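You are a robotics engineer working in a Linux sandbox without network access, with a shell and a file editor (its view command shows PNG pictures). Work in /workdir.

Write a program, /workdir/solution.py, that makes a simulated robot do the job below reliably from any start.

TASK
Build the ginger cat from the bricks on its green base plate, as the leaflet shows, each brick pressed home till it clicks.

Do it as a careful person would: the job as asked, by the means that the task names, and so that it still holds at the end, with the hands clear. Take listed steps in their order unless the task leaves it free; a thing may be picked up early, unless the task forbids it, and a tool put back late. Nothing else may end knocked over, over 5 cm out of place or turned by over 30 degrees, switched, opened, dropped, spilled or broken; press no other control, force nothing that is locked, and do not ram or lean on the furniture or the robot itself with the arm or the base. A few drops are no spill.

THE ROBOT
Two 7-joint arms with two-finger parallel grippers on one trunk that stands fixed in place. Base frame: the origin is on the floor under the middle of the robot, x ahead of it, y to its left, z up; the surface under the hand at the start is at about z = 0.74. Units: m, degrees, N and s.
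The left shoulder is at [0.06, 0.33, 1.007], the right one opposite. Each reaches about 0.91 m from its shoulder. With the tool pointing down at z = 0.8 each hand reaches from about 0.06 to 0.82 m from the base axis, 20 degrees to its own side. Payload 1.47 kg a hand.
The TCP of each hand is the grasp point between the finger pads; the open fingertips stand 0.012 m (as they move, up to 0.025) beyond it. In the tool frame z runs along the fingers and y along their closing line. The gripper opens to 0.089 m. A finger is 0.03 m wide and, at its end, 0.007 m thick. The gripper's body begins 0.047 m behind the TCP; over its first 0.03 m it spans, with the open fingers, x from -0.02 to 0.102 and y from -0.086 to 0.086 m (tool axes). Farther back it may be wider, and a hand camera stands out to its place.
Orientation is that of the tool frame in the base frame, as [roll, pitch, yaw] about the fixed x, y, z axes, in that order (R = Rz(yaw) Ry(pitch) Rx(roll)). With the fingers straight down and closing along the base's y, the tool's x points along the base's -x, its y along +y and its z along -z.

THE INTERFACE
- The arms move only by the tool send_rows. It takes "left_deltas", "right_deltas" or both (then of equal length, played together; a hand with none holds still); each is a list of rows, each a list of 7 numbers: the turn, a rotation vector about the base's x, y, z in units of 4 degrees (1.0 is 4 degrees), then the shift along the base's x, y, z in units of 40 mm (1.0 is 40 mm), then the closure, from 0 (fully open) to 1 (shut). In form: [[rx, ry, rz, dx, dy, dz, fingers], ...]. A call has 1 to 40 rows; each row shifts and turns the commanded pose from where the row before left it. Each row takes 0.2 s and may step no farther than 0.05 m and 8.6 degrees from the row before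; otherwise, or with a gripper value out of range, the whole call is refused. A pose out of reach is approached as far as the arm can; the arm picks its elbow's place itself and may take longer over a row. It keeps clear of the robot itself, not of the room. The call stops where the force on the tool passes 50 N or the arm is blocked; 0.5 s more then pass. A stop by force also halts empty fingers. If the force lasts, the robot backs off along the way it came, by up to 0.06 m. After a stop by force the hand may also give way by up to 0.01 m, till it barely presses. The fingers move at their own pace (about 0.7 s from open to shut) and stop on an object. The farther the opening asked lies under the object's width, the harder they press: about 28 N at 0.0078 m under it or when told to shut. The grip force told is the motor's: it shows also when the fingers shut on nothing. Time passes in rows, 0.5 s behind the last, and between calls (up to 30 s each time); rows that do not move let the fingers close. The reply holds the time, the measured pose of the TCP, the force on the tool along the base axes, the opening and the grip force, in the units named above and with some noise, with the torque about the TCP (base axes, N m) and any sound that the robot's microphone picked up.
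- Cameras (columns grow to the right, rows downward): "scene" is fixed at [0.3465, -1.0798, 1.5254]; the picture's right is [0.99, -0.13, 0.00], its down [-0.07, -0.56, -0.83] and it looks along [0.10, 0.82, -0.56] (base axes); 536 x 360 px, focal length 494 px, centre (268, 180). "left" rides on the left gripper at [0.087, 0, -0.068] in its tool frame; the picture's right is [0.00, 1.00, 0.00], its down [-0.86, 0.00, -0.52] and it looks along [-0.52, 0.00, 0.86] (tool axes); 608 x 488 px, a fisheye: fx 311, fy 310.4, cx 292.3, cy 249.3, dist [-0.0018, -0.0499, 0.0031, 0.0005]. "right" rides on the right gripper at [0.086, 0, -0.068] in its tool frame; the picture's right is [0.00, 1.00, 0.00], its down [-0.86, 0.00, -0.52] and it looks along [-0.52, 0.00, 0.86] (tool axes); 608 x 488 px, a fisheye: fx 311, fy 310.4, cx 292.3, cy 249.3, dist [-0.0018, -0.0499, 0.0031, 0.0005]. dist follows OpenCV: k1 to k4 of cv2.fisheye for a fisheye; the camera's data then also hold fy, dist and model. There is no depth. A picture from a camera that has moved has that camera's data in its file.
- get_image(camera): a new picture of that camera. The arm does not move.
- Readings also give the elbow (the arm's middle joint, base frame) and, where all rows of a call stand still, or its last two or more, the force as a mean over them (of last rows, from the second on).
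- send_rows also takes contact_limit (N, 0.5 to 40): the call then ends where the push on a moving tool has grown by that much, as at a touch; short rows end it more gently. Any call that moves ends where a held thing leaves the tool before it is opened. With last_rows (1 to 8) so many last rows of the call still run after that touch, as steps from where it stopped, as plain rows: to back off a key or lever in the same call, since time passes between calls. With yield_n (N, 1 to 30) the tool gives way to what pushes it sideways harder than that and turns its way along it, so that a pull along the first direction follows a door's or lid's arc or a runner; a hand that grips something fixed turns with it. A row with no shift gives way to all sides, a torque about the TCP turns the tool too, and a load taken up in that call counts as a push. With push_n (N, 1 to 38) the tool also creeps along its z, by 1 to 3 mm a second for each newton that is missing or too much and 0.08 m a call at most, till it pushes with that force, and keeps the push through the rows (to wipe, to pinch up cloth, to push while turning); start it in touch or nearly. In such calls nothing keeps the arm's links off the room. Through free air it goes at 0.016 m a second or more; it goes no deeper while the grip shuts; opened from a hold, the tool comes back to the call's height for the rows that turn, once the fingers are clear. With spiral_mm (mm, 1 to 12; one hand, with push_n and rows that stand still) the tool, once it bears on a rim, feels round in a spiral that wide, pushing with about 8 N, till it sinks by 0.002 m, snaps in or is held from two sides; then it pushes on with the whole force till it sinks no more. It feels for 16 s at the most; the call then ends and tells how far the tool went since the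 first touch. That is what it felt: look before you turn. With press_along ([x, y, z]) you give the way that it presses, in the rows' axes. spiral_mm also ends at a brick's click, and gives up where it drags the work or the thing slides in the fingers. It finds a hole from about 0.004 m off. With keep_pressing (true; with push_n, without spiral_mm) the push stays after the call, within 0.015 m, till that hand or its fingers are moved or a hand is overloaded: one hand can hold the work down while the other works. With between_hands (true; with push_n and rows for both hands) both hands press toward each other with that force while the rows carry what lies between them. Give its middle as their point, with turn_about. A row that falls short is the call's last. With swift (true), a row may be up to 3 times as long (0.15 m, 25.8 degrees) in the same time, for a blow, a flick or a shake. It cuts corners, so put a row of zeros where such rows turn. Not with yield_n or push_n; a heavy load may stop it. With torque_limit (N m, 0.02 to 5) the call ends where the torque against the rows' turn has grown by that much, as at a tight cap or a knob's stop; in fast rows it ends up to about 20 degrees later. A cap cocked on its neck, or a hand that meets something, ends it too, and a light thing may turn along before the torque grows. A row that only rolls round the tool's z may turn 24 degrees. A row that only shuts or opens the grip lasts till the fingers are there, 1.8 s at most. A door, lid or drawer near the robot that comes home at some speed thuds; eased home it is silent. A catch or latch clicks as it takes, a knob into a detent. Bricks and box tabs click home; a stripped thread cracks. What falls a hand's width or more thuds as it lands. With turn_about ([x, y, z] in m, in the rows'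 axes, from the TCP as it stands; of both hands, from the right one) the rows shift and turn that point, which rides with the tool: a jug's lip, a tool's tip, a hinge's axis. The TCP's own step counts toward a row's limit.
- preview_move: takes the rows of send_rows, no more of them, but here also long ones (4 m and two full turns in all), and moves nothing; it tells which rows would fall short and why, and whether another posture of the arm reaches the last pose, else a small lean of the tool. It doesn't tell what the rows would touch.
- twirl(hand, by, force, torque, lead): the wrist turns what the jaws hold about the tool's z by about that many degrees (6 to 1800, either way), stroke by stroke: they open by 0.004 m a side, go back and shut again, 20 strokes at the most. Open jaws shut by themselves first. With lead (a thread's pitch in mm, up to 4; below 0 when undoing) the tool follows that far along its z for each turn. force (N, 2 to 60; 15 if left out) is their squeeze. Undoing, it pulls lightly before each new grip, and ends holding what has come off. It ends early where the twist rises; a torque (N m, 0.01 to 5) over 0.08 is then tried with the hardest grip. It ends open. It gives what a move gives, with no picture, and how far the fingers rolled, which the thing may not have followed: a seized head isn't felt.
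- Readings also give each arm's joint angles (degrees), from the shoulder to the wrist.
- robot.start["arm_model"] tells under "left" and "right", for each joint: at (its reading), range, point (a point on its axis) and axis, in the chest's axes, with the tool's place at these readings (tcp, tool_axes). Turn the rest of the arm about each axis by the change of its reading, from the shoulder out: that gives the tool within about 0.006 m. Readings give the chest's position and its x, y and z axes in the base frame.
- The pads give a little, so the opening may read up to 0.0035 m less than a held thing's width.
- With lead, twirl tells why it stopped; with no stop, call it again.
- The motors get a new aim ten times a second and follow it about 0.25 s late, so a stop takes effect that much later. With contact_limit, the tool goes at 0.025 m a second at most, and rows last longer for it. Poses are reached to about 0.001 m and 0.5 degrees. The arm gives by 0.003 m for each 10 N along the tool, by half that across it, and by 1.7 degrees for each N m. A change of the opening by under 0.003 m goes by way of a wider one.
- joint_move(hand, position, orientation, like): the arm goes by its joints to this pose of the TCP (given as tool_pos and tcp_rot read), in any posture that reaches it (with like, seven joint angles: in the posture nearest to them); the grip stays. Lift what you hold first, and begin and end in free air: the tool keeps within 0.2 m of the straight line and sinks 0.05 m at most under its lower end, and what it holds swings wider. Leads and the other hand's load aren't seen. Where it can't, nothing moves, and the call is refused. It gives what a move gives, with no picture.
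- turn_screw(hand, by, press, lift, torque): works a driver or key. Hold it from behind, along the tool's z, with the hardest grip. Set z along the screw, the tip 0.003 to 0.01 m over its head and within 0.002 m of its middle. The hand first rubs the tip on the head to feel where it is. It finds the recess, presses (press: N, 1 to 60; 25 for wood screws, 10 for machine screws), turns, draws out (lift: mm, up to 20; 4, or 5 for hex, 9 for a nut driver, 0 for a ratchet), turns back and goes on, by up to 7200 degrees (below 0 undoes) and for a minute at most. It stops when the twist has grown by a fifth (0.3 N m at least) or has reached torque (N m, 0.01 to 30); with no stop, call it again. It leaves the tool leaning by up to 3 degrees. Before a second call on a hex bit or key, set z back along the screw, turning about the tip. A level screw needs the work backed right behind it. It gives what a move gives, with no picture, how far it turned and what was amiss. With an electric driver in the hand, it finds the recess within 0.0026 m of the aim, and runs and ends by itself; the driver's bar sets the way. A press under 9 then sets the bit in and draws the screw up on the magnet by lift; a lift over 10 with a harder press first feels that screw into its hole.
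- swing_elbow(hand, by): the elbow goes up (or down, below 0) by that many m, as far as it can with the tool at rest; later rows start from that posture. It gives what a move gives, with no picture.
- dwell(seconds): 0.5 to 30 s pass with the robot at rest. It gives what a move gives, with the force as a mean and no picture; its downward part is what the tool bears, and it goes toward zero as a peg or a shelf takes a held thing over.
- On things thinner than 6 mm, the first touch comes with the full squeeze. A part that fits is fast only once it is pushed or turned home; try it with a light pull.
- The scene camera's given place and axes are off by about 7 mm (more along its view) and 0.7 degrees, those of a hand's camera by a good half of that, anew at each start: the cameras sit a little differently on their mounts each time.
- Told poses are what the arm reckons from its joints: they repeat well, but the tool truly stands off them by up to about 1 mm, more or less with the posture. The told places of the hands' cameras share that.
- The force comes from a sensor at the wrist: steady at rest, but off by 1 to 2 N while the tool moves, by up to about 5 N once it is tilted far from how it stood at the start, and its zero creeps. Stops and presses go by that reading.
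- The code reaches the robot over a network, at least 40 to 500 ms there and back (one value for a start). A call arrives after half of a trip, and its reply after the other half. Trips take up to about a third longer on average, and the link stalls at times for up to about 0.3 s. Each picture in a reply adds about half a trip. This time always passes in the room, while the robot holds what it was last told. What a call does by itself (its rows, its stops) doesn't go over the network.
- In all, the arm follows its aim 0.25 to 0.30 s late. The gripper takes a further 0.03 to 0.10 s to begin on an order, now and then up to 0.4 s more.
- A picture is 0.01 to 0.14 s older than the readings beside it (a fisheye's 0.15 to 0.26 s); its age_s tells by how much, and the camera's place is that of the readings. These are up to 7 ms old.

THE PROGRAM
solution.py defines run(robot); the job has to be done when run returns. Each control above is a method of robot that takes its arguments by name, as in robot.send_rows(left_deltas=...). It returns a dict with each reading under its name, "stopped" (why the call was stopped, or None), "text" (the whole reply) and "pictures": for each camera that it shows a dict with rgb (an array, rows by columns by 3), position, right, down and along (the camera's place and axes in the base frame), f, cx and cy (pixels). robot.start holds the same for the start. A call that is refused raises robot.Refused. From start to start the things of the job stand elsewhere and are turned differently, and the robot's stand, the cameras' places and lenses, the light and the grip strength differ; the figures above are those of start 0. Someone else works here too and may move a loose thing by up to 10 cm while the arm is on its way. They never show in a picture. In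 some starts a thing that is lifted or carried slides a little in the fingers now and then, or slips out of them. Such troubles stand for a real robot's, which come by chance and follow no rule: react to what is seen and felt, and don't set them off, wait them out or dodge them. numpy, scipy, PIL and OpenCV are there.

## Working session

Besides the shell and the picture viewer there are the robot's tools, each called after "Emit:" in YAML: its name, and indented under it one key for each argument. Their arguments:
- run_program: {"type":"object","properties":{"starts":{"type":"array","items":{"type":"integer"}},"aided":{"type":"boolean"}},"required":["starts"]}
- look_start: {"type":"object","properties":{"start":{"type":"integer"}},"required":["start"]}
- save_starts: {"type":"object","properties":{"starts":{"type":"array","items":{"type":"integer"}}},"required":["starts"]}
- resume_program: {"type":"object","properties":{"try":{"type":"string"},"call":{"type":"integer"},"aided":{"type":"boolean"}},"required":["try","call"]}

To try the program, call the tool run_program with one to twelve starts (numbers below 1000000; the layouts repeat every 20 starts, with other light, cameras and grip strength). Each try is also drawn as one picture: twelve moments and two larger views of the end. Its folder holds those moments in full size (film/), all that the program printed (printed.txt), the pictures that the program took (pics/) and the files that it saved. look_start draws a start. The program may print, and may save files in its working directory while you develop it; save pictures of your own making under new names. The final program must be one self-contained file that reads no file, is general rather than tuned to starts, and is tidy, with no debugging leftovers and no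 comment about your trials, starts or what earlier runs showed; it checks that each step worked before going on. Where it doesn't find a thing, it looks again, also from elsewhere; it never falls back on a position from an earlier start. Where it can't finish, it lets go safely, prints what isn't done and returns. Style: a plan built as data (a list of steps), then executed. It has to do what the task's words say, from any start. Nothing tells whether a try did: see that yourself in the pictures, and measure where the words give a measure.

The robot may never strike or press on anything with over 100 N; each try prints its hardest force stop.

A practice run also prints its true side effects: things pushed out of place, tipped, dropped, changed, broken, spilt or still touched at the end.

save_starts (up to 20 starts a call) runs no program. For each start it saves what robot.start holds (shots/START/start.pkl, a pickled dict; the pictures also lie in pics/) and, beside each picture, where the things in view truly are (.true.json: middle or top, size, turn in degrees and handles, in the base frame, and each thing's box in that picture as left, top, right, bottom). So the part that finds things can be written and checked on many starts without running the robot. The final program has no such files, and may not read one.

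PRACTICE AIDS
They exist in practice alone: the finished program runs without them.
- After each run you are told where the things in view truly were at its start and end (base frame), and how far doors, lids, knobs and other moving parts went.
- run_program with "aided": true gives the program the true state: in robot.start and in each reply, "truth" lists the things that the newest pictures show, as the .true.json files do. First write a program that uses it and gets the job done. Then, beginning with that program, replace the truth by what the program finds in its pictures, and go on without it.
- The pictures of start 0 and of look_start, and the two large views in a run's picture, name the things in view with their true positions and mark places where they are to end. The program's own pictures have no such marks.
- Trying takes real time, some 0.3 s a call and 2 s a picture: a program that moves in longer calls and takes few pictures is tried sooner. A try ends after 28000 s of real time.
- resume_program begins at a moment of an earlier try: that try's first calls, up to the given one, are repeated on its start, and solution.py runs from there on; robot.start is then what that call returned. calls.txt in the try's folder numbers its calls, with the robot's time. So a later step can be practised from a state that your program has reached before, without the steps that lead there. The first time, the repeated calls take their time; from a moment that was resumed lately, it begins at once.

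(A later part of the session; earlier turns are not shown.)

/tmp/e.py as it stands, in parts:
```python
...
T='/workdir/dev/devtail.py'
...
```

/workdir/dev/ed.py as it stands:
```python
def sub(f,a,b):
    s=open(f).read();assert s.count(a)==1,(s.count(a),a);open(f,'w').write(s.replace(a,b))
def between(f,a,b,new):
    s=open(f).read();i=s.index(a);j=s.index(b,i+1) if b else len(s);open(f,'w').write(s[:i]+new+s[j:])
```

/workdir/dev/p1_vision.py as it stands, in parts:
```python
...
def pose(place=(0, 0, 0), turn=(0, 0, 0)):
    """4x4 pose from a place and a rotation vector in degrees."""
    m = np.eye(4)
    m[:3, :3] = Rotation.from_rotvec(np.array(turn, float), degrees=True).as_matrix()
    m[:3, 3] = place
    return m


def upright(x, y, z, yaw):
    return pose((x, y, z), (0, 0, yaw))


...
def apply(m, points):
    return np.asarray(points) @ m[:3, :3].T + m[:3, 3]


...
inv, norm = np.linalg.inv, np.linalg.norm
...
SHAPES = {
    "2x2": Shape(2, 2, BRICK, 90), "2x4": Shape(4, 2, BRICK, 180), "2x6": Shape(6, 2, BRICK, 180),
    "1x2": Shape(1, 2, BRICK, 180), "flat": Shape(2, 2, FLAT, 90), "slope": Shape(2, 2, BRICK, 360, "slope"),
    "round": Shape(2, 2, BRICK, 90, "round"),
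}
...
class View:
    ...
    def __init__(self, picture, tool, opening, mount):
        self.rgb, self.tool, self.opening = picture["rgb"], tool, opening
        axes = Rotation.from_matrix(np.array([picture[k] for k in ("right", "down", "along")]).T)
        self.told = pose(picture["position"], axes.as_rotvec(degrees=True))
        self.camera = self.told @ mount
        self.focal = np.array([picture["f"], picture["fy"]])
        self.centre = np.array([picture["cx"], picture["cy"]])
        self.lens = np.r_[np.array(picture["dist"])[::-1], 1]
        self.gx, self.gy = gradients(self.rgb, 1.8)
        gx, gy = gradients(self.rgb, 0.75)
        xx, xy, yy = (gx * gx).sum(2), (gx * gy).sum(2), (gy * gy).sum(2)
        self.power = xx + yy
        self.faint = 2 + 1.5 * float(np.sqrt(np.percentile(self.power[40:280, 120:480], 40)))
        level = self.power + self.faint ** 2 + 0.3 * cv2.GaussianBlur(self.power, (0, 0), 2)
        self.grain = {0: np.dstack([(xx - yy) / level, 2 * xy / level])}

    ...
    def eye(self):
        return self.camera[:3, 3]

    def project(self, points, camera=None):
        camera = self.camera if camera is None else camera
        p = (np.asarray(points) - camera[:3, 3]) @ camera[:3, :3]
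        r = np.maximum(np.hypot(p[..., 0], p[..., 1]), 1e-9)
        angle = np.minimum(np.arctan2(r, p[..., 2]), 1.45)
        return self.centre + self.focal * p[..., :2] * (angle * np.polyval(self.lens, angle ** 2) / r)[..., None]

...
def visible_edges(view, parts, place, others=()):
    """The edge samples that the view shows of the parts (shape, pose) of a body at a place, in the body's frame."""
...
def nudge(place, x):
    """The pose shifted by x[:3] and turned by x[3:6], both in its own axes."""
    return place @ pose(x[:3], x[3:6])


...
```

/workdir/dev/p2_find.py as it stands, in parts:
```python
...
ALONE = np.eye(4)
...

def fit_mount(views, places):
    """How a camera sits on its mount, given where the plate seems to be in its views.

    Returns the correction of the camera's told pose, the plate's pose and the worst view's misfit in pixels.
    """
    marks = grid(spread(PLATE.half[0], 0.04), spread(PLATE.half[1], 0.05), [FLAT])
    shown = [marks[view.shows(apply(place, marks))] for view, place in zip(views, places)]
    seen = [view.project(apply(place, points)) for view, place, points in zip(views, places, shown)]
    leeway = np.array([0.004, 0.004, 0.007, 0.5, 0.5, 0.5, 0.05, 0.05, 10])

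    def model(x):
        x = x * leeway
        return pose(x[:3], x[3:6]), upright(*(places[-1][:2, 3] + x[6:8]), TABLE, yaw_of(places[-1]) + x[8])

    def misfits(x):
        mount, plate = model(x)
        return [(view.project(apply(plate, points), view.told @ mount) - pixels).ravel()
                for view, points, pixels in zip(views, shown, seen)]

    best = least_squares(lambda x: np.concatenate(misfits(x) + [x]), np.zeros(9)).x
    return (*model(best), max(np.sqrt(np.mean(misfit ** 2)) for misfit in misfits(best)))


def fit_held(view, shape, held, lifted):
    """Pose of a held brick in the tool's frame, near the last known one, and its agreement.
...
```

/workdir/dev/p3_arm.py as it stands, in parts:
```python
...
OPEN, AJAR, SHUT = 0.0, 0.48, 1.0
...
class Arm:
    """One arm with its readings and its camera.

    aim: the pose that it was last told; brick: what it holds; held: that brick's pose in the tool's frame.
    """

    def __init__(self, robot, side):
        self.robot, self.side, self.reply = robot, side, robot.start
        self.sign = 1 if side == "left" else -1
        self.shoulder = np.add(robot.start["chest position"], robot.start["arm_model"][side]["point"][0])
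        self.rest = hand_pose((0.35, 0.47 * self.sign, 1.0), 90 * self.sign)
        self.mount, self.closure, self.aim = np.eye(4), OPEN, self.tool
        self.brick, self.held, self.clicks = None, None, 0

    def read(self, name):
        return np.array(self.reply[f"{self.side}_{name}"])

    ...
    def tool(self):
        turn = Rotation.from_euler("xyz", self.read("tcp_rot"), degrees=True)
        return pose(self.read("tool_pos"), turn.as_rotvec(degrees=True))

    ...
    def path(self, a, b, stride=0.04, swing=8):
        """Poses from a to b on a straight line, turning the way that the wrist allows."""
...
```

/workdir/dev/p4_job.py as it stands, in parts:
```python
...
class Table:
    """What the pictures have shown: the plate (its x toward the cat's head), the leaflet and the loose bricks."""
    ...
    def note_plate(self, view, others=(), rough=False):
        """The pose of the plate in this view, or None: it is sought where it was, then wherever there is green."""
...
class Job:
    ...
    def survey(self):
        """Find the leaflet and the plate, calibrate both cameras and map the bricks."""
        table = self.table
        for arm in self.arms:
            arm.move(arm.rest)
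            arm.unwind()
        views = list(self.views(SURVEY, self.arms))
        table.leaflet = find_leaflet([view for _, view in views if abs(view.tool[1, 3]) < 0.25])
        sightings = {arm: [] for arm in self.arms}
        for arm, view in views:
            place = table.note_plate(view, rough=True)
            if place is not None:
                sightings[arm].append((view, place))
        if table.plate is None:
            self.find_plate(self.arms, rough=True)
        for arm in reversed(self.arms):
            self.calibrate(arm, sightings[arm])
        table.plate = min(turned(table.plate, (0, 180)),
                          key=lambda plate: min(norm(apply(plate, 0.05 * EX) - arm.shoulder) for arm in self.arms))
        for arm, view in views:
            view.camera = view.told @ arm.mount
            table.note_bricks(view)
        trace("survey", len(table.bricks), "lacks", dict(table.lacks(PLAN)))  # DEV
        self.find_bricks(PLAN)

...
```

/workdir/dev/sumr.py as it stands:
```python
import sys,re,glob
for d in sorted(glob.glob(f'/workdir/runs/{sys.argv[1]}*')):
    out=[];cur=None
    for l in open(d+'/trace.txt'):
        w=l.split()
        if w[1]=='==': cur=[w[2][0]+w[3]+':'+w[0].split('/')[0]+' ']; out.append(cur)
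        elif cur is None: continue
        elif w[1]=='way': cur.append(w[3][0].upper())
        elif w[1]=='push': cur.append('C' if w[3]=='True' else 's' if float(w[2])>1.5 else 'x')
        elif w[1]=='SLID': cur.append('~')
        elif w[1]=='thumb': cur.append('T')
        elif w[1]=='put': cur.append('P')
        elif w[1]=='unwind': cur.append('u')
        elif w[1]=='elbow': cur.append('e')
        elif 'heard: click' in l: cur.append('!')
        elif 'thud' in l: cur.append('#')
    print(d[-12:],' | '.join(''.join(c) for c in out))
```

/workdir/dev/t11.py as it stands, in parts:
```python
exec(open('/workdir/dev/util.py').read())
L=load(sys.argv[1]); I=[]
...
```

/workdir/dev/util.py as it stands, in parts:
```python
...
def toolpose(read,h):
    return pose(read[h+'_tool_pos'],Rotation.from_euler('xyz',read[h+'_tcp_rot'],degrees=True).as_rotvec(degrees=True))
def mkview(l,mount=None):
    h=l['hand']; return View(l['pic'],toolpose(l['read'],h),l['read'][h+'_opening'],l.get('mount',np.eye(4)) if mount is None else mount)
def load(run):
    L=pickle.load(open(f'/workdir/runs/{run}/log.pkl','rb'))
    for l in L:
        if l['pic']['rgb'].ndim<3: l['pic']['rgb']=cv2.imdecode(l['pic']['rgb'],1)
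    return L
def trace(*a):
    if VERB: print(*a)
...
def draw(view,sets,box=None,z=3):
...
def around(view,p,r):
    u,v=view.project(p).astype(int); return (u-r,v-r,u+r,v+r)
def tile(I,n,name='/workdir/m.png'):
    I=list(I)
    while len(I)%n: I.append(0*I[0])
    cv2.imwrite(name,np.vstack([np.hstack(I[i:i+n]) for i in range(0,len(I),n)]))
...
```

```bash
cd /workdir
cat > /tmp/a.py <<'E'
exec(open('/workdir/dev/util.py').read())
for r in ['100','102','103']:
    L=pickle.load(open(f'/workdir/runs/013_start{r}/log.pkl','rb'))
    for h in ('left','right'):
        D=[];idx=[]
        for i,l in enumerate(L):
            if l['hand']!=h: continue
            p=l['pic']; c=np.eye(4); c[:3,:3]=np.array([p[k] for k in ('right','down','along')]).T; c[:3,3]=p['position']
            D.append(inv(toolpose(l['read'],h))@c); idx.append(i)
        D=np.array(D); M=np.median(D,0)
        E=np.array([apply(d@inv(M),[0,0,.028])-[0,0,.028] for d in D])*1000
        print(r,h,M[:3,3]*1000,E.std(0),[(idx[i],E[i].round(1).tolist()) for i in np.argsort(-norm(E,axis=1))[:5]])
print(L[5]['pic'].keys(), L[5]['pic']['position'], L[5]['pic']['right'])
E
OMP_NUM_THREADS=1 python /tmp/a.py
cat > dev/t12.py <<'E'
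exec(open('/workdir/dev/util.py').read())
I=[]
for a in sys.argv[1:]:
    r,ii=a.split(':'); L=load(r)
    for i in map(int,ii.split(',')):
        l=L[i]; v=mkview(l); b=SHAPES[l['shape']]
        nxt=[m for m in L[i+1:] if m['hand']==l['hand']][0]
        p=v.tool@nxt['held']
        im=draw(v,[(visible_edges(v,[(b,ALONE)],p),p)],around(v,apply(v.tool,[0,0,.015]),70),3)
        cv2.putText(im,f'{r[-3:]}:{i}',(5,20),0,.7,(255,255,255),2); I.append(im)
tile(I,4)
E
OMP_NUM_THREADS=1 python dev/t12.py 013_start100:54,55,61,62,91,92 013_start102:91,92,157,158 013_start103:74,75
```

```text
100 left [ 85.217   0.38  -67.1  ] [0.957 0.653 0.15 ] [(20, [2.8, 0.3, 0.3]), (6, [2.8, 0.4, 0.0]), (60, [2.7, 0.7, 0.1]), (53, [1.8, -2.1, 0.2]), (61, [2.6, 0.7, 0.1])]
100 right [ 86.226  -0.049 -67.849] [0.448 0.28  0.157] [(10, [1.1, 0.2, -0.0]), (113, [1.1, -0.2, 0.1]), (100, [1.1, -0.1, 0.0]), (109, [1.0, 0.3, -0.1]), (98, [1.0, -0.1, -0.1])]
102 left [ 87.08   -0.654 -67.246] [0.906 1.005 0.227] [(77, [-1.6, 1.9, -0.2]), (97, [-1.8, 1.7, -0.3]), (41, [-1.6, 1.9, -0.1]), (93, [-1.6, 1.9, -0.0]), (117, [-1.6, 1.8, -0.3])]
102 right [ 86.319   0.217 -67.802] [0.452 0.251 0.197] [(65, [1.0, -0.7, 0.2]), (71, [0.9, -0.7, 0.4]), (70, [0.9, -0.8, 0.0]), (64, [1.0, -0.5, 0.4]), (136, [1.0, -0.2, 0.3])]
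103 left [ 86.919   0.613 -67.252] [0.532 0.936 0.183] [(55, [-0.8, -1.9, 0.3]), (102, [-0.3, -2.0, -0.1]), (56, [-0.7, -1.8, 0.1]), (108, [-0.5, -1.8, -0.1]), (101, [-1.0, -1.6, 0.1])]
103 right [ 86.673   0.312 -67.849] [0.227 0.232 0.162] [(88, [0.2, -0.8, -0.1]), (33, [0.7, -0.4, 0.1]), (11, [-0.6, -0.3, 0.2]), (14, [0.5, -0.5, -0.1]), (26, [0.3, -0.6, 0.0])]
dict_keys(['position', 'right', 'down', 'along', 'f', 'cx', 'cy', 'fy', 'dist', 'model', 'age_s', 'rgb']) [0.472 0.282 1.008] [-1.    -0.    -0.001]
```

View /workdir/m.png

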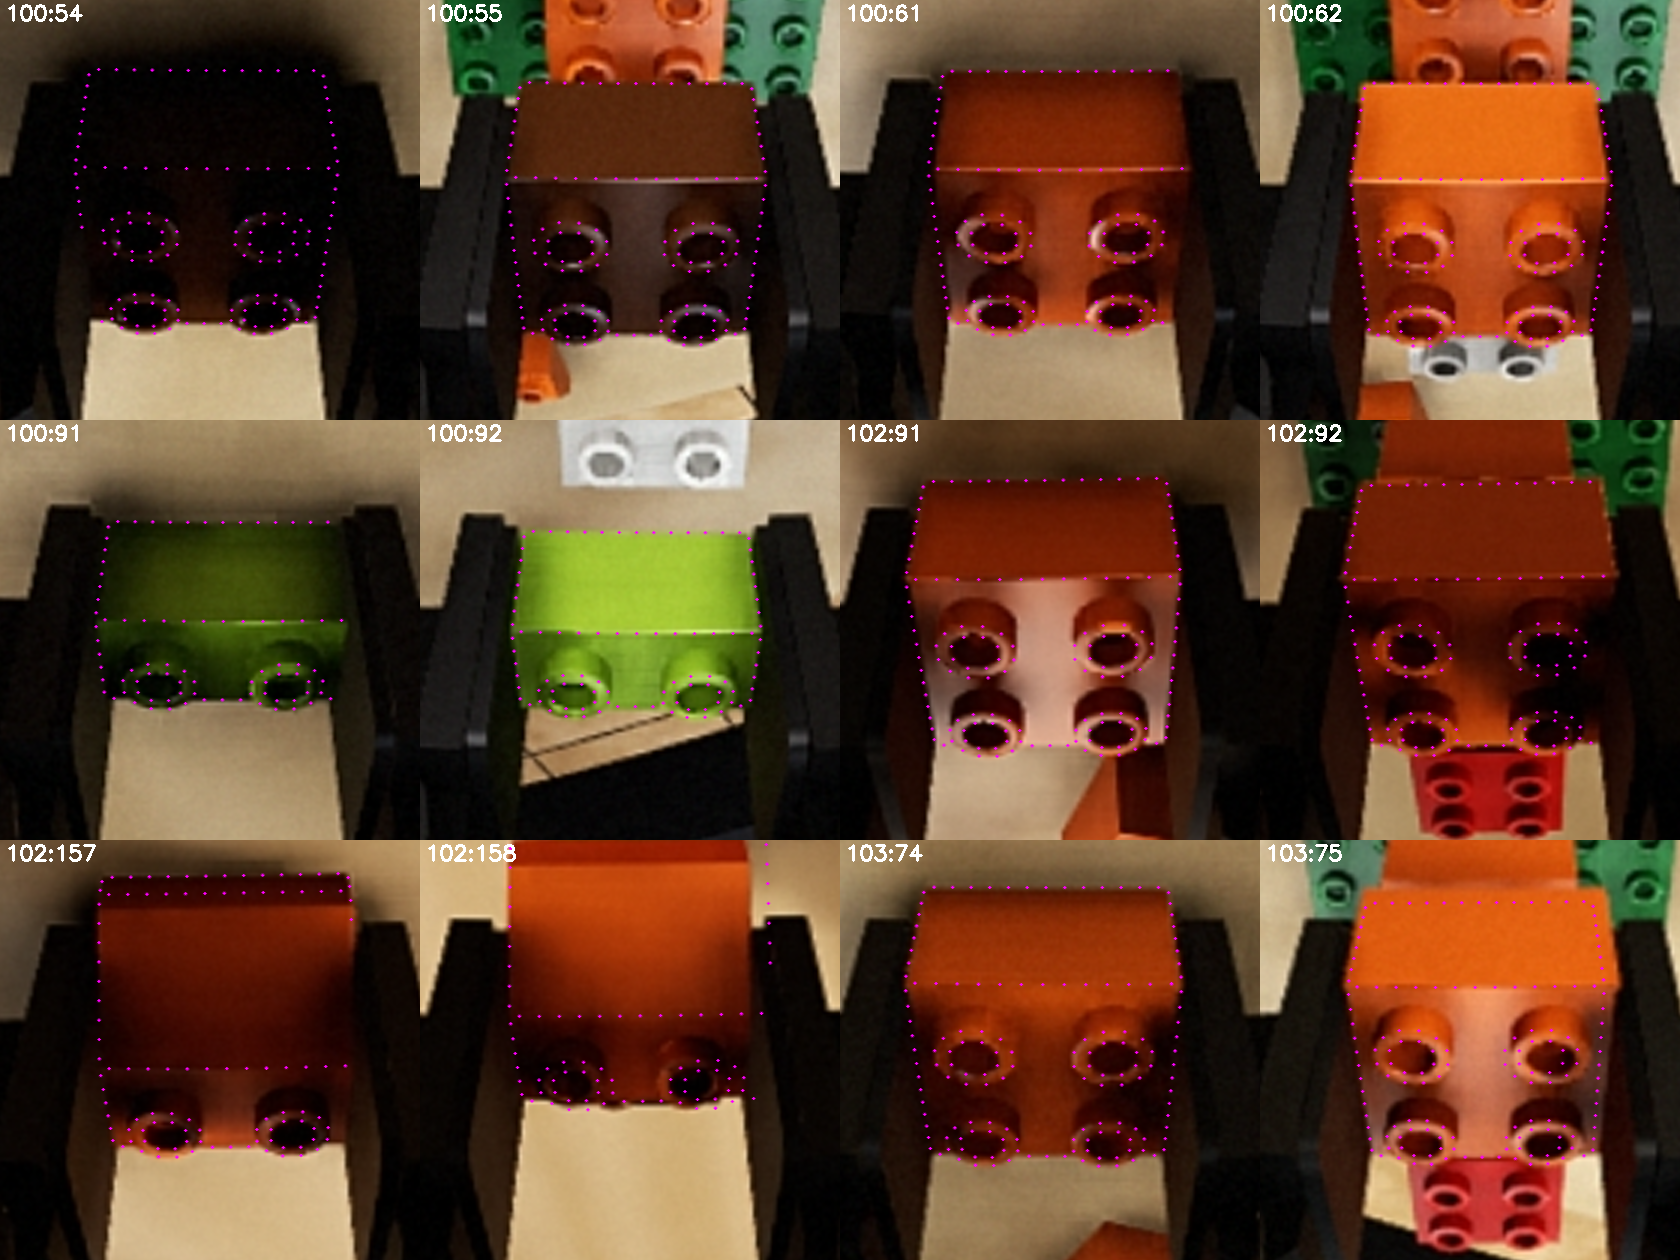

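```bash
cd /workdir && cat > /tmp/a.py <<'E'
exec(open('/workdir/dev/util.py').read())
for r in ['100','101','102','103','108','109']:
    L=load(f'013_start{r}')
    for h in ('left','right'):
        A=[];b=[];R=[];T=[];Rr=[]
        for i,l in enumerate(L):
            if l['hand']!=h: continue
            p=l['pic']; t=toolpose(l['read'],h)
            A.append(np.c_[t[:3,:3],np.eye(3)]); b.append(p['position']-t[:3,3]); T.append(t)
            Rr.append(Rotation.from_matrix(t[:3,:3].T@np.array([p[k] for k in ('right','down','along')]).T).as_euler('xyz',degrees=True))
        A=np.array(A);b=np.array(b)
        x=np.linalg.lstsq(A.reshape(-1,6)[:,:5],b.ravel(),rcond=None)[0]
        res=(b-A[...,:5]@x)*1000
        # calibration from told vs from tool
        V=[mkview(l,np.eye(4)) for l in L[:14] if l['hand']==h]; S=[]
        for v in V:
            t=Table(); p=t.note_plate(v,rough=True)
            if p is not None: S.append((v,p))
        S=[(v,p if p[:3,0]@S[0][1][:3,0]>0 else p@upright(0,0,0,180)) for v,p in S]
        m1=fit_mount(*zip(*S))
        M=inv(V[0].tool)@V[0].told; S2=[]
        for v,p in S:
            c=v.tool@M; p=c@inv(v.told)@p; v.told=v.camera=c; S2.append((v,p))
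        m2=fit_mount(*zip(*S2))
        print(r,h,x*1000,res.std(0),np.std(Rr,0),len(S),'told %.2f'%m1[2],m1[1][:2,3]*1000,'tool %.2f'%m2[2],m2[1][:2,3]*1000)
E
OMP_NUM_THREADS=1 python /tmp/a.py
```

```text
100 left [ 86.596  -0.055 -67.107  -1.508   0.297] [0.173 0.146 0.16 ] [0.032 0.028 0.028] 6 told 0.19 [505.455  84.261] tool 0.23 [506.865  83.953]
100 right [ 86.571  -0.051 -67.824  -0.465   0.197] [0.185 0.178 0.16 ] [0.031 0.033 0.028] 5 told 0.21 [506.961  85.273] tool 0.23 [507.436  85.146]
101 left [ 86.568   0.031 -67.212  -0.51   -1.281] [0.166 0.151 0.162] [0.055 0.047 0.031] 5 told 0.63 [572.782 -76.078] tool 0.65 [573.192 -74.458]
101 right [ 86.574   0.009 -67.814  -0.327  -0.361] [0.15  0.172 0.148] [0.06  0.048 0.032] 5 told 0.62 [572.991 -74.577] tool 0.56 [573.193 -74.001]
102 left [ 86.535   0.018 -67.224   0.835  -0.943] [0.152 0.135 0.203] [0.092 0.043 0.039] 5 told 0.17 [439.619 -45.712] tool 0.17 [438.916 -44.554]
102 right [ 86.574   0.005 -67.822   0.212  -0.36 ] [0.138 0.172 0.166] [0.082 0.041 0.028] 6 told 0.82 [438.969 -46.171] tool 0.84 [438.682 -45.433]
103 left [ 86.552  -0.01  -67.284   0.899  -0.806] [0.135 0.178 0.175] [0.05  0.061 0.026] 5 told 0.22 [434.26  -35.677] tool 0.17 [433.646 -34.946]
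103 right [ 86.566  -0.011 -67.832   0.25   -0.304] [0.153 0.158 0.165] [0.033 0.055 0.03 ] 6 told 0.20 [433.099 -35.927] tool 0.26 [433.097 -35.673]
108 left [ 86.559   0.046 -67.229  -0.795  -0.916] [0.134 0.144 0.145] [0.056 0.083 0.028] 5 told 0.26 [374.138 -68.077] tool 0.14 [375.261 -67.362]
108 right [ 86.524   0.028 -67.8    -0.341  -0.185] [0.145 0.155 0.168] [0.059 0.058 0.033] 6 told 0.20 [374.192 -67.408] tool 0.14 [374.876 -67.506]
109 left [ 86.614  -0.002 -67.281   0.024   1.294] [0.174 0.149 0.193] [0.036 0.033 0.027] 6 told 0.38 [453.396 -10.457] tool 0.45 [453.234 -11.71 ]
109 right [ 86.542   0.019 -67.809   0.1     0.411] [0.14  0.145 0.167] [0.03  0.044 0.028] 6 told 0.20 [453.868 -10.334] tool 0.18 [453.641 -10.667]
```

```bash
cd /workdir
cat > /tmp/e.py <<'E'
exec(open('/workdir/dev/ed.py').read())
P1,P2,P3,P4=[f'/workdir/dev/{n}.py' for n in ('p1_vision','p2_find','p3_arm','p4_job')]
sub(P1,'''        axes = Rotation.from_matrix(np.array([picture[k] for k in ("right", "down", "along")]).T)
        self.told = pose(picture["position"], axes.as_rotvec(degrees=True))
        self.camera = self.told @ mount
''','''        self.camera = tool @ mount
''')
sub(P2,'def fit_mount(views, places):','def fit_mount(mount, views, places):')
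sub(P2,"Returns the correction of the camera's told pose, the plate's pose","Returns the camera's pose in the tool's frame, the plate's pose")
sub(P2,'return pose(x[:3], x[3:6]), upright(','return nudge(mount, x), upright(')
sub(P2,'''        mount, plate = model(x)
        return [(view.project(apply(plate, points), view.told @ mount)''','''        camera, plate = model(x)
        return [(view.project(apply(plate, points), view.tool @ camera)''')
sub(P3,'''        self.mount, self.closure, self.aim = np.eye(4), OPEN, self.tool
''','''        camera = robot.start["pictures"][side]
        axes = Rotation.from_matrix(np.array([camera[axis] for axis in ("right", "down", "along")]).T)
        self.mount = inv(self.tool) @ pose(camera["position"], axes.as_rotvec(degrees=True))
        self.closure, self.aim = OPEN, self.tool
''')
sub(P3,'''    aim: the pose that it was last told; brick: what it holds; held: that brick's pose in the tool's frame.''','''    aim: the pose that it was last told; brick: what it holds; held, mount: that brick's pose and the camera's, in the
    tool's frame.''')
sub(P4,'view.told @ arm.mount','view.tool @ arm.mount')
sub(P4,'fit_mount(*zip','fit_mount(arm.mount, *zip')
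U='/workdir/dev/util.py'
sub(U,'''    return L
''','''    if 'mount' in L[0] and norm(L[0]['mount'][:3,3])<.02:
        import os
        f=f'/workdir/runs/{run}/mounts.pkl'
        if not os.path.exists(f):
            out={}
            for h in ('left','right'):
                ls=[l for l in L if l['hand']==h and norm(l['mount'][:3,3])==0][-7:]; p=ls[0]['pic']
                M=inv(toolpose(ls[0]['read'],h))@pose(p['position'],Rotation.from_matrix(np.array([p[k] for k in ('right','down','along')]).T).as_rotvec(degrees=True))
                S=[(v,Table().note_plate(v,rough=True)) for v in (mkview(l,M) for l in ls)]; S=[s for s in S if s[1] is not None]
                S=[(v,p if p[:3,0]@S[0][1][:3,0]>0 else p@upright(0,0,0,180)) for v,p in S]
                out[h]=fit_mount(M,*zip(*S))[0]
            pickle.dump(out,open(f,'wb'))
        out=pickle.load(open(f,'rb'))
        for l in L: l['mount']=out[l['hand']]
    return L
''')
E
python /tmp/e.py
cat > dev/t13.py <<'E'
# replay of held fits
exec(open('/workdir/dev/util.py').read())
T=[]
def trace(*a): T.append(a)
for r in sys.argv[1:]:
    L=load(r); held=None; D=[]
    for i,l in enumerate(L):
        if not l['shape']: continue
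        first=not L[i-1]['shape']
        if first: held=l['held']
        T.clear(); held,q=fit_held(mkview(l),l['shape'],held,not first)
        D.append((first,*T[0][1][:2],*(T[1][1][[0,2]] if not first else (0,0)),T[1][2][1] if not first else 0))
        if len(T)>2 or q<.33 or abs(T[0][1][0])>(1.2 if first else .5): print(r[-3:],i,l['shape'],'first' if first else '',T[0][1].round(1),'%.2f'%T[0][3],*((T[1][1].round(1),T[1][2].round(1),'%.2f'%T[1][3]) if not first else ()),'SLID' if len(T)>2 else '')
    D=np.array(D); f=D[:,0]>0
    print('   med abs first',np.median(abs(D[f,1:3]),0),'later',np.median(abs(D[~f,1:]),0),np.percentile(abs(D[~f,1:]),90,axis=0))
E
(OMP_NUM_THREADS=1 python dev/t13.py 013_start100 013_start102 013_start108 >/tmp/o1 2>&1 &) ; OMP_NUM_THREADS=1 python dev/t13.py 013_start101 013_start103 013_start105 013_start109; sleep 15; cat /tmp/o1
```

```text
101 33 2x2 first [ 0.9 -0.4  0. ] 0.26 
101 39 2x6 first [-1.7 -1.3  0. ] 0.40 
101 42 2x6  [ 0.3 -0.   0. ] 0.52 [0.  0.1 0.8] [ 0.1  1.2 -0.1] 0.66 SLID
101 58 2x2 first [-1.2 -2.  -0. ] 0.69 
101 67 flat  [-0.6  0.1 -0. ] 0.51 [-1.2  0.1 -0.6] [-0.   1.1 -0.6] 0.52 
101 111 slope first [-2.3 -1.7  0. ] 0.55 
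101 124 round first [-1.3  1.4 -0. ] 0.43 
   med abs first [0.827 1.836] later [0.041 0.032 0.274 0.308 0.46 ] [0.122 0.133 1.171 0.995 1.165]
103 91 2x2  [ 0.5 -0.  -0. ] 0.63 [ 1.1  0.  -0.5] [-0.  -0.4  0.2] 0.65 
103 106 1x2 first [-1.3 -0.2 -0. ] 0.60 
   med abs first [0.632 0.2  ] later [0.059 0.031 1.014 0.87  0.691] [0.168 0.17  1.98  2.75  1.807]
105 17 2x2 first [ 0.1 -0.4  0. ] 0.29 
   med abs first [0.353 0.147] later [0.043 0.016 0.118 0.193 0.324] [0.209 0.143 0.489 0.638 0.707]
109 16 2x2  [-3.6 -0.5 -0. ] 0.33 [ 0.3  0.  -3.8] [ 0.  -0.4 -0.4] 0.62 SLID
109 45 2x6  [0.2 0.2 0.1] 0.41 [-0.3  0.1  1.5] [-0.3  2.   0.4] 0.64 SLID
109 71 flat  [ 0.5  0.  -0. ] 0.50 [ 2.1 -0.  -1.4] [-0.  -1.2  0.3] 0.52 
109 86 2x2 first [-1.4 -0.2 -0. ] 0.49 
109 104 1x2 first [ 1.3 -0.2 -0. ] 0.67 
109 122 round first [ 1.6 -1.1 -0. ] 0.35 
109 123 round  [ 0.8 -0.5  0. ] 0.25 [-2.8  1.2 -3. ] [-0.1 -1.9  5.5] 0.30 
109 124 round  [ 0.1 -0.4 -0. ] 0.32 [-4.1  1.2 -3.4] [ 0.  -0.1 -0.3] 0.36 
   med abs first [0.52  0.175] later [0.065 0.031 0.695 0.595 0.515] [0.249 0.157 1.894 1.585 1.245]
100 21 2x2 first [ 1.6  0.3 -0. ] 0.66 
100 35 2x2 first [-1.2  0.2 -0. ] 0.58 
100 42 2x6 first [-1.9  0.4 -0. ] 0.65 
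100 92 1x2  [ 0.2  0.  -0. ] 0.51 [ 1.9 -0.3 -2.3] [ 0.   2.2 -0.2] 0.64 SLID
100 115 slope first [-1.7  0.5 -0. ] 0.65 
   med abs first [0.606 0.223] later [0.054 0.028 1.104 0.852 0.873] [0.153 0.148 2.488 2.061 1.532]
102 23 2x2 first [ 1.6  0.1 -0. ] 0.63 
102 35 2x2 first [ 1.9  0.  -0. ] 0.59 
102 47 2x2 first [ 1.3 -0.1 -0. ] 0.64 
102 48 2x2  [-4.1  1.4 -0. ] 0.25 [ 0.6  0.2 -5.2] [-0.  -0.1  0.1] 0.53 SLID
102 50 2x2  [ 0.8  0.  -0. ] 0.51 [ 1.  -0.  -0.1] [-0.  -0.1 -0.1] 0.51 
102 65 2x2 first [1.4 0.1 0. ] 0.32 
102 103 2x2 first [ 1.3  0.  -0. ] 0.70 
102 130 1x2 first [-1.4 -0.4 -0. ] 0.59 
102 144 1x2 first [-1.7 -0.1 -0. ] 0.68 
102 158 slope  [ 7.5  1.  -0. ] 0.35 [-0.3 -0.1 -7.7] [-0.   1.9 -0.2] 0.47 SLID
102 160 slope  [-4.2  0.2  0. ] 0.25 [ 0.5 -0.1  1.9] [ -0.  -14.7  -0.3] 0.36 SLID
   med abs first [0.838 0.096] later [0.059 0.037 0.639 0.579 0.548] [0.285 0.224 1.458 1.362 1.926]
108 38 2x2 first [-1.9  0.4 -0. ] 0.62 
108 45 2x6 first [-2.5  1.4  0. ] 0.32 
108 48 2x6  [ 2.7 -0.9  0. ] 0.64 [ 3.1 -1.  -0.1] [-0.2 -1.1  0.2] 0.66 
108 63 2x2 first [-1.7 -0.3 -0. ] 0.56 
   med abs first [0.788 0.175] later [0.028 0.038 1.06  0.894 0.288] [0.152 0.193 1.753 1.746 0.619]
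```

```bash
cd /workdir && for s in 101 105 111 102; do echo $s; awk '/==/{exit} {print}' runs/013_start$s/trace.txt | grep -v "gap\|elbow\|->" | cut -c1-130; done 2>&1 | head -90
```

```text
101
1/-1 unwind right [35.00 -48.00 -45.00 138.00 -32.00 82.00 -84.00]
3/-1 unwind left [6.00 -34.00 -26.00 139.00 -15.00 73.00 -102.00]
21/5 leaflet score 90.9
21/5 plate (0.203) ([572.35 -66.09 734.28] 89.7 [-0.58 -0.31])
21/5 plate (0.41) ([571.50 -66.10 741.20] 90.1 [0.75 0.41])
21/5 plate (0) ([571.50 -66.10 740.00] 90.1 [0.00 0.00])
21/5 plate (0.433 0.43) ([570.80 -77.80 743.91] 89.7 [0.06 0.15])
21/5 plate (0) ([570.80 -77.80 740.00] 89.7 [0.00 0.00])
21/5 plate (0) ([570.80 -77.80 740.00] 89.7 [0.00 0.00])
23/6 plate (0.55 0.55) ([570.87 -73.87 744.00] 89.8 [-0.40 -0.19])
25/7 plate (0.609 0.609) ([570.08 -76.98 743.36] 89.7 [-0.05 0.02])
27/8 plate (0.622 0.622) ([572.61 -78.85 743.66] 89.7 [0.45 -0.15])
29/9 plate (0.586 0.586) ([575.41 -77.19 743.58] 89.7 [0.42 -0.34])
29/9 mount left 5 [-2.26 0.24 4.14] [0.10 0.01 0.15] 0.213
30/9 unwind left [27.00 -43.00 -41.00 138.00 -27.00 78.00 -90.00]
33/10 plate (0.562 0.562) ([564.62 -73.23 740.94] 89.6 [0.58 -0.51])
35/11 plate (0.525 0.525) ([570.24 -66.89 741.66] 89.6 [0.06 -0.95])
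37/12 plate (0.546 0.546) ([579.35 -68.89 740.89] 89.6 [-0.46 -0.29])
39/13 plate (0.522 0.522) ([580.36 -78.66 741.46] 89.6 [-0.30 0.21])
39/13 mount right 5 [-0.26 6.07 5.06] [-0.15 0.20 0.11] 0.622
39/13 dropped from the map (orange 2x2) [0.666 0.115 0.750] ((red flat))
39/13 survey 18 lacks {}
105
1/-1 unwind right [35.00 -48.00 -45.00 138.00 -32.00 82.00 -84.00]
3/-1 unwind left [30.00 -45.00 -43.00 138.00 -29.00 79.00 -87.00]
21/5 leaflet score 83.2
21/5 plate () None
21/5 plate (0.385) ([667.86 -27.68 731.08] 92.7 [0.36 0.39])
21/5 plate (0) ([667.86 -27.68 740.00] 92.7 [0.00 0.00])
21/5 plate (0.0611 0.0514) ([667.37 -31.62 728.05] 92.2 [0.18 0.22])
21/5 plate (0.488) ([663.96 -23.28 734.90] 92.9 [0.07 0.07])
21/5 plate (0) ([663.96 -23.28 740.00] 92.9 [0.00 0.00])
23/6 plate (0.461 0.455) ([669.42 -25.78 737.12] 92.7 [0.57 -0.47])
25/7 plate (0.552 0.552) ([668.69 -24.31 736.88] 92.6 [0.54 0.36])
27/8 plate (0.524 0.524) ([666.88 -24.77 736.68] 92.7 [0.52 0.21])
29/9 plate (0.544 0.544) ([666.34 -26.24 736.90] 92.6 [0.23 -0.28])
29/9 mount left 5 [2.61 2.94 -3.36] [0.67 -0.44 -0.60] 0.875
30/9 unwind left [19.00 -39.00 -36.00 139.00 -22.00 76.00 -94.00]
33/10 plate (0.491 0.444) ([670.09 -24.60 738.77] 92.7 [0.46 -0.13])
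35/11 plate (0.538 0.538) ([669.29 -26.62 738.75] 92.6 [0.53 -0.03])
37/12 plate (0.545 0.545) ([667.30 -25.93 738.77] 92.5 [0.66 -0.26])
39/13 plate (0.55 0.55) ([666.40 -23.92 738.29] 92.7 [0.20 -0.40])
39/13 mount right 5 [-5.09 2.06 -1.99] [0.72 1.06 0.53] 0.605
39/13 dropped from the map (orange slope) [0.434 -0.412 0.750] ((orange 2x2))
39/13 dropped from the map (brown 2x2) [0.555 -0.312 0.750] ((white round))
39/13 survey 18 lacks {}
111
1/-1 unwind right [34.00 -47.00 -45.00 137.00 -31.00 81.00 -86.00]
3/-1 unwind left [-50.00 -32.00 20.00 139.00 11.00 72.00 -126.00]
21/5 leaflet score 59.3
21/5 plate () None
21/5 plate (0.331) ([679.61 -270.21 727.83] 84 [0.61 0.15])
21/5 plate (0.409) ([679.40 -271.02 731.27] 84.4 [0.09 0.09])
21/5 plate (0) ([679.40 -271.02 740.00] 84.4 [0.00 0.00])
21/5 plate (0) ([679.40 -271.02 740.00] 84.4 [0.00 0.00])
21/5 plate (0) ([679.40 -271.02 740.00] 84.4 [0.00 0.00])
23/6 plate (0.396 0.395) ([687.18 -273.33 741.87] 84.3 [-0.13 0.47])
25/7 plate (0.469 0.283) ([682.31 -269.94 740.58] 84.4 [-0.42 -0.15])
25/7 mount left 2 [-3.43 -3.53 -1.89] [0.34 0.08 0.15] 0.146
28/8 plate (0.546 0.546) ([678.60 -274.04 736.51] 84.5 [1.00 0.07])
30/9 plate (0.57 0.57) ([681.19 -271.55 736.22] 84.4 [0.85 -0.67])
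32/10 plate (0.471 0.471) ([684.67 -273.55 736.91] 84.6 [-0.13 -0.36])
34/11 plate (0.497 0.497) ([684.78 -277.67 736.31] 84.6 [-0.66 0.74])
34/11 mount right 6 [-4.73 1.59 -2.80] [-0.89 1.19 0.87] 0.638
34/11 dropped from the map (orange 2x2) [0.555 -0.003 0.750] ()
34/11 survey 17 lacks {('white', '2x2'): 1, ('white', 'round'): 1}
36/12 plate (0) ([681.70 -275.23 740.00] -95.7 [0.00 0.00])
36/12 dropped from the map (white 2x2) [0.612 -0.498 0.750] ((brown 2x2))
38/13 plate (0) ([681.70 -275.23 740.00] -95.7 [0.00 0.00])
40/14 plate (0.259 0.257) ([691.79 -275.34 740.75] -93.7 [0.04 -0.01])
44/15 plate (0.267 0.264) ([690.41 -283.16 739.94] -95.6 [-0.00 -0.01])
46/16 plate (0.279 0.287) ([678.57 -270.01 738.97] -96.1 [-0.02 -0.01])
48/17 plate (0.337 0.338) ([680.11 -274.79 740.83] -96 [0.03 0.01])
51/18 plate (0) ([680.11 -274.79 740.00] -96 [0.00 0.00])
53/19 plate (0) ([680.11 -274.79 740.00] -96 [0.00 0.00])
55/20 plate (0) ([680.11 -274.79 740.00] -96 [0.00 0.00])
59/21 plate (0) ([680.11 -274.79 740.00] -96 [0.00 0.00])
61/22 plate (0.404) ([677.95 -272.19 739.86] -95.8 [-0.01 -0.01])
63/23 plate (0) ([677.95 -272.19 740.00] -95.8 [0.00 0.00])
66/24 plate (0.211 0.193) ([680.01 -290.22 739.72] -95.6 [0.00 -0.00])
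66/24 dropped from the map (red flat) [0.649 0.033 0.743] ()
68/25 plate (0.226 0.315) ([679.91 -273.16 741.15] -95.7 [0.02 -0.04])
70/26 plate (0.43) ([680.94 -275.37 740.28] -95.7 [0.01 -0.02])
75/27 plate (0) ([680.94 -275.37 740.00] -95.7 [0.00 0.00])
75/27 dropped from the map (white round) [0.554 -0.002 0.750] ()
75/27 dropped from the map (brown 2x2) [0.718 -0.063 0.750] ((white 2x2))
79/28 plate (0) ([680.94 -275.37 740.00] -95.7 [0.00 0.00])
81/29 plate (0) ([680.94 -275.37 740.00] -95.7 [0.00 0.00])
102
```

View /workdir/runs/013_start111/film.png

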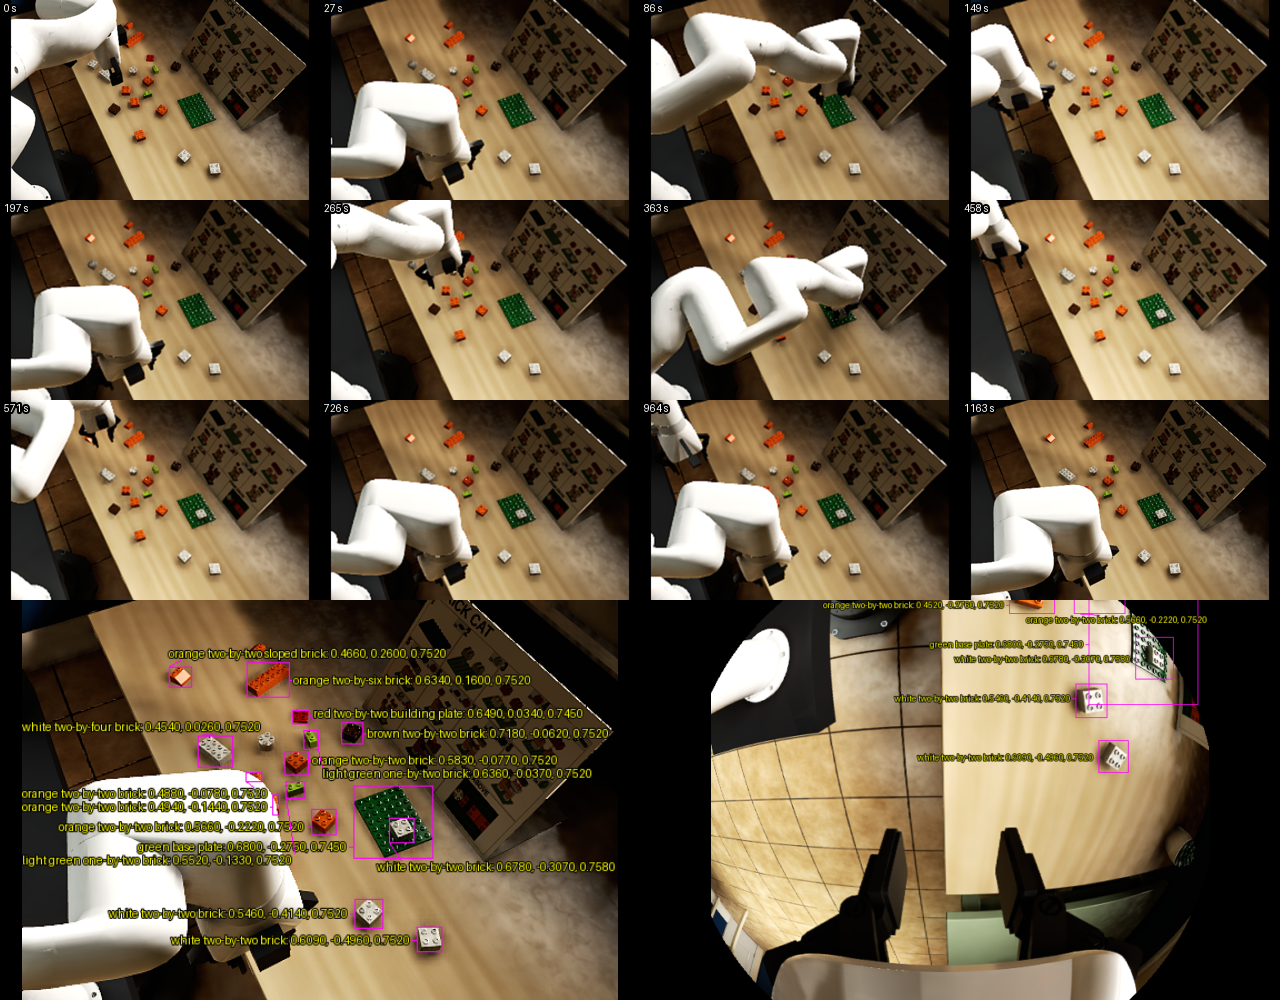

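```bash
cd /workdir && grep -n "==\|dropped\|way\|close" runs/013_start111/trace.txt | sed -n 5,22p | cut -c1-120; awk '/435\//,0' runs/013_start105/trace.txt | grep "dropped" | head -5;  grep "dropped.*white 2x2" runs/013_start105/trace.txt | head -5; cat > /tmp/a.py <<'E'
exec(open('/workdir/dev/util.py').read())
I=[]
for r,ii in (('111',(2,12,4)),('105',(0,3,7))):
    L=load('013_start'+r)
    I+=[L[i]['pic']['rgb'][...,::-1] for i in ii]
tile(I,3)
E
OMP_NUM_THREADS=1 python /tmp/a.py
```

```text
65:75/27 dropped from the map (brown 2x2) [0.718 -0.063 0.750] ((white 2x2))
70:81/29 == white 2x2 of panel 2
72:83/29 way 2.37 right (white 2x2) [0.423 0.107 0.750] twist 288 97.8 lean 7.02e-15 0
77:87/30 close-up [1.49 1.43 -0.01] -0.333 0.683 room 0.0358
123:123/36 == white 2x2 of panel 2
124:124/36 way 5.51 right (white 2x2) [0.719 -0.062 0.750] twist 261 103 lean 7.02e-15 7
125:126/37 == white 2x2 of panel 2
129:128/38 dropped from the map (brown 2x2) [0.548 -0.414 0.750] ((white 2x2))
130:129/38 way 2.25 right (white 2x2) [0.548 -0.414 0.750] twist 63.8 103 lean 7.02e-15 0
133:131/39 == white 2x2 of panel 2
163:169/52 dropped from the map (red flat) [0.650 0.035 0.743] ()
174:184/57 == white 2x2 of panel 2
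209:230/73 dropped from the map (white round) [0.554 -0.004 0.750] ()
213:234/75 == white 2x2 of panel 2
241:273/88 dropped from the map (red flat) [0.649 0.033 0.743] ()
253:286/93 == white 2x2 of panel 2
265:303/99 dropped from the map (brown 2x2) [0.612 -0.496 0.750] ((white 2x2))
266:304/99 way 2.41 right (white 2x2) [0.609 -0.494 0.750] twist 278 103 lean 7.02e-15 0
442/67 dropped from the map (orange slope) [0.250 -0.072 0.750] ()
490/84 dropped from the map (orange slope) [0.228 -0.433 0.750] ()
590/120 dropped from the map (orange slope) [0.227 -0.434 0.750] ()
653/144 dropped from the map (orange slope) [0.248 0.435 0.750] ()
690/156 dropped from the map (orange slope) [0.227 -0.433 0.750] ()
42/14 dropped from the map (white 2x2) [0.518 -0.046 0.750] ((brown 2x2))
```

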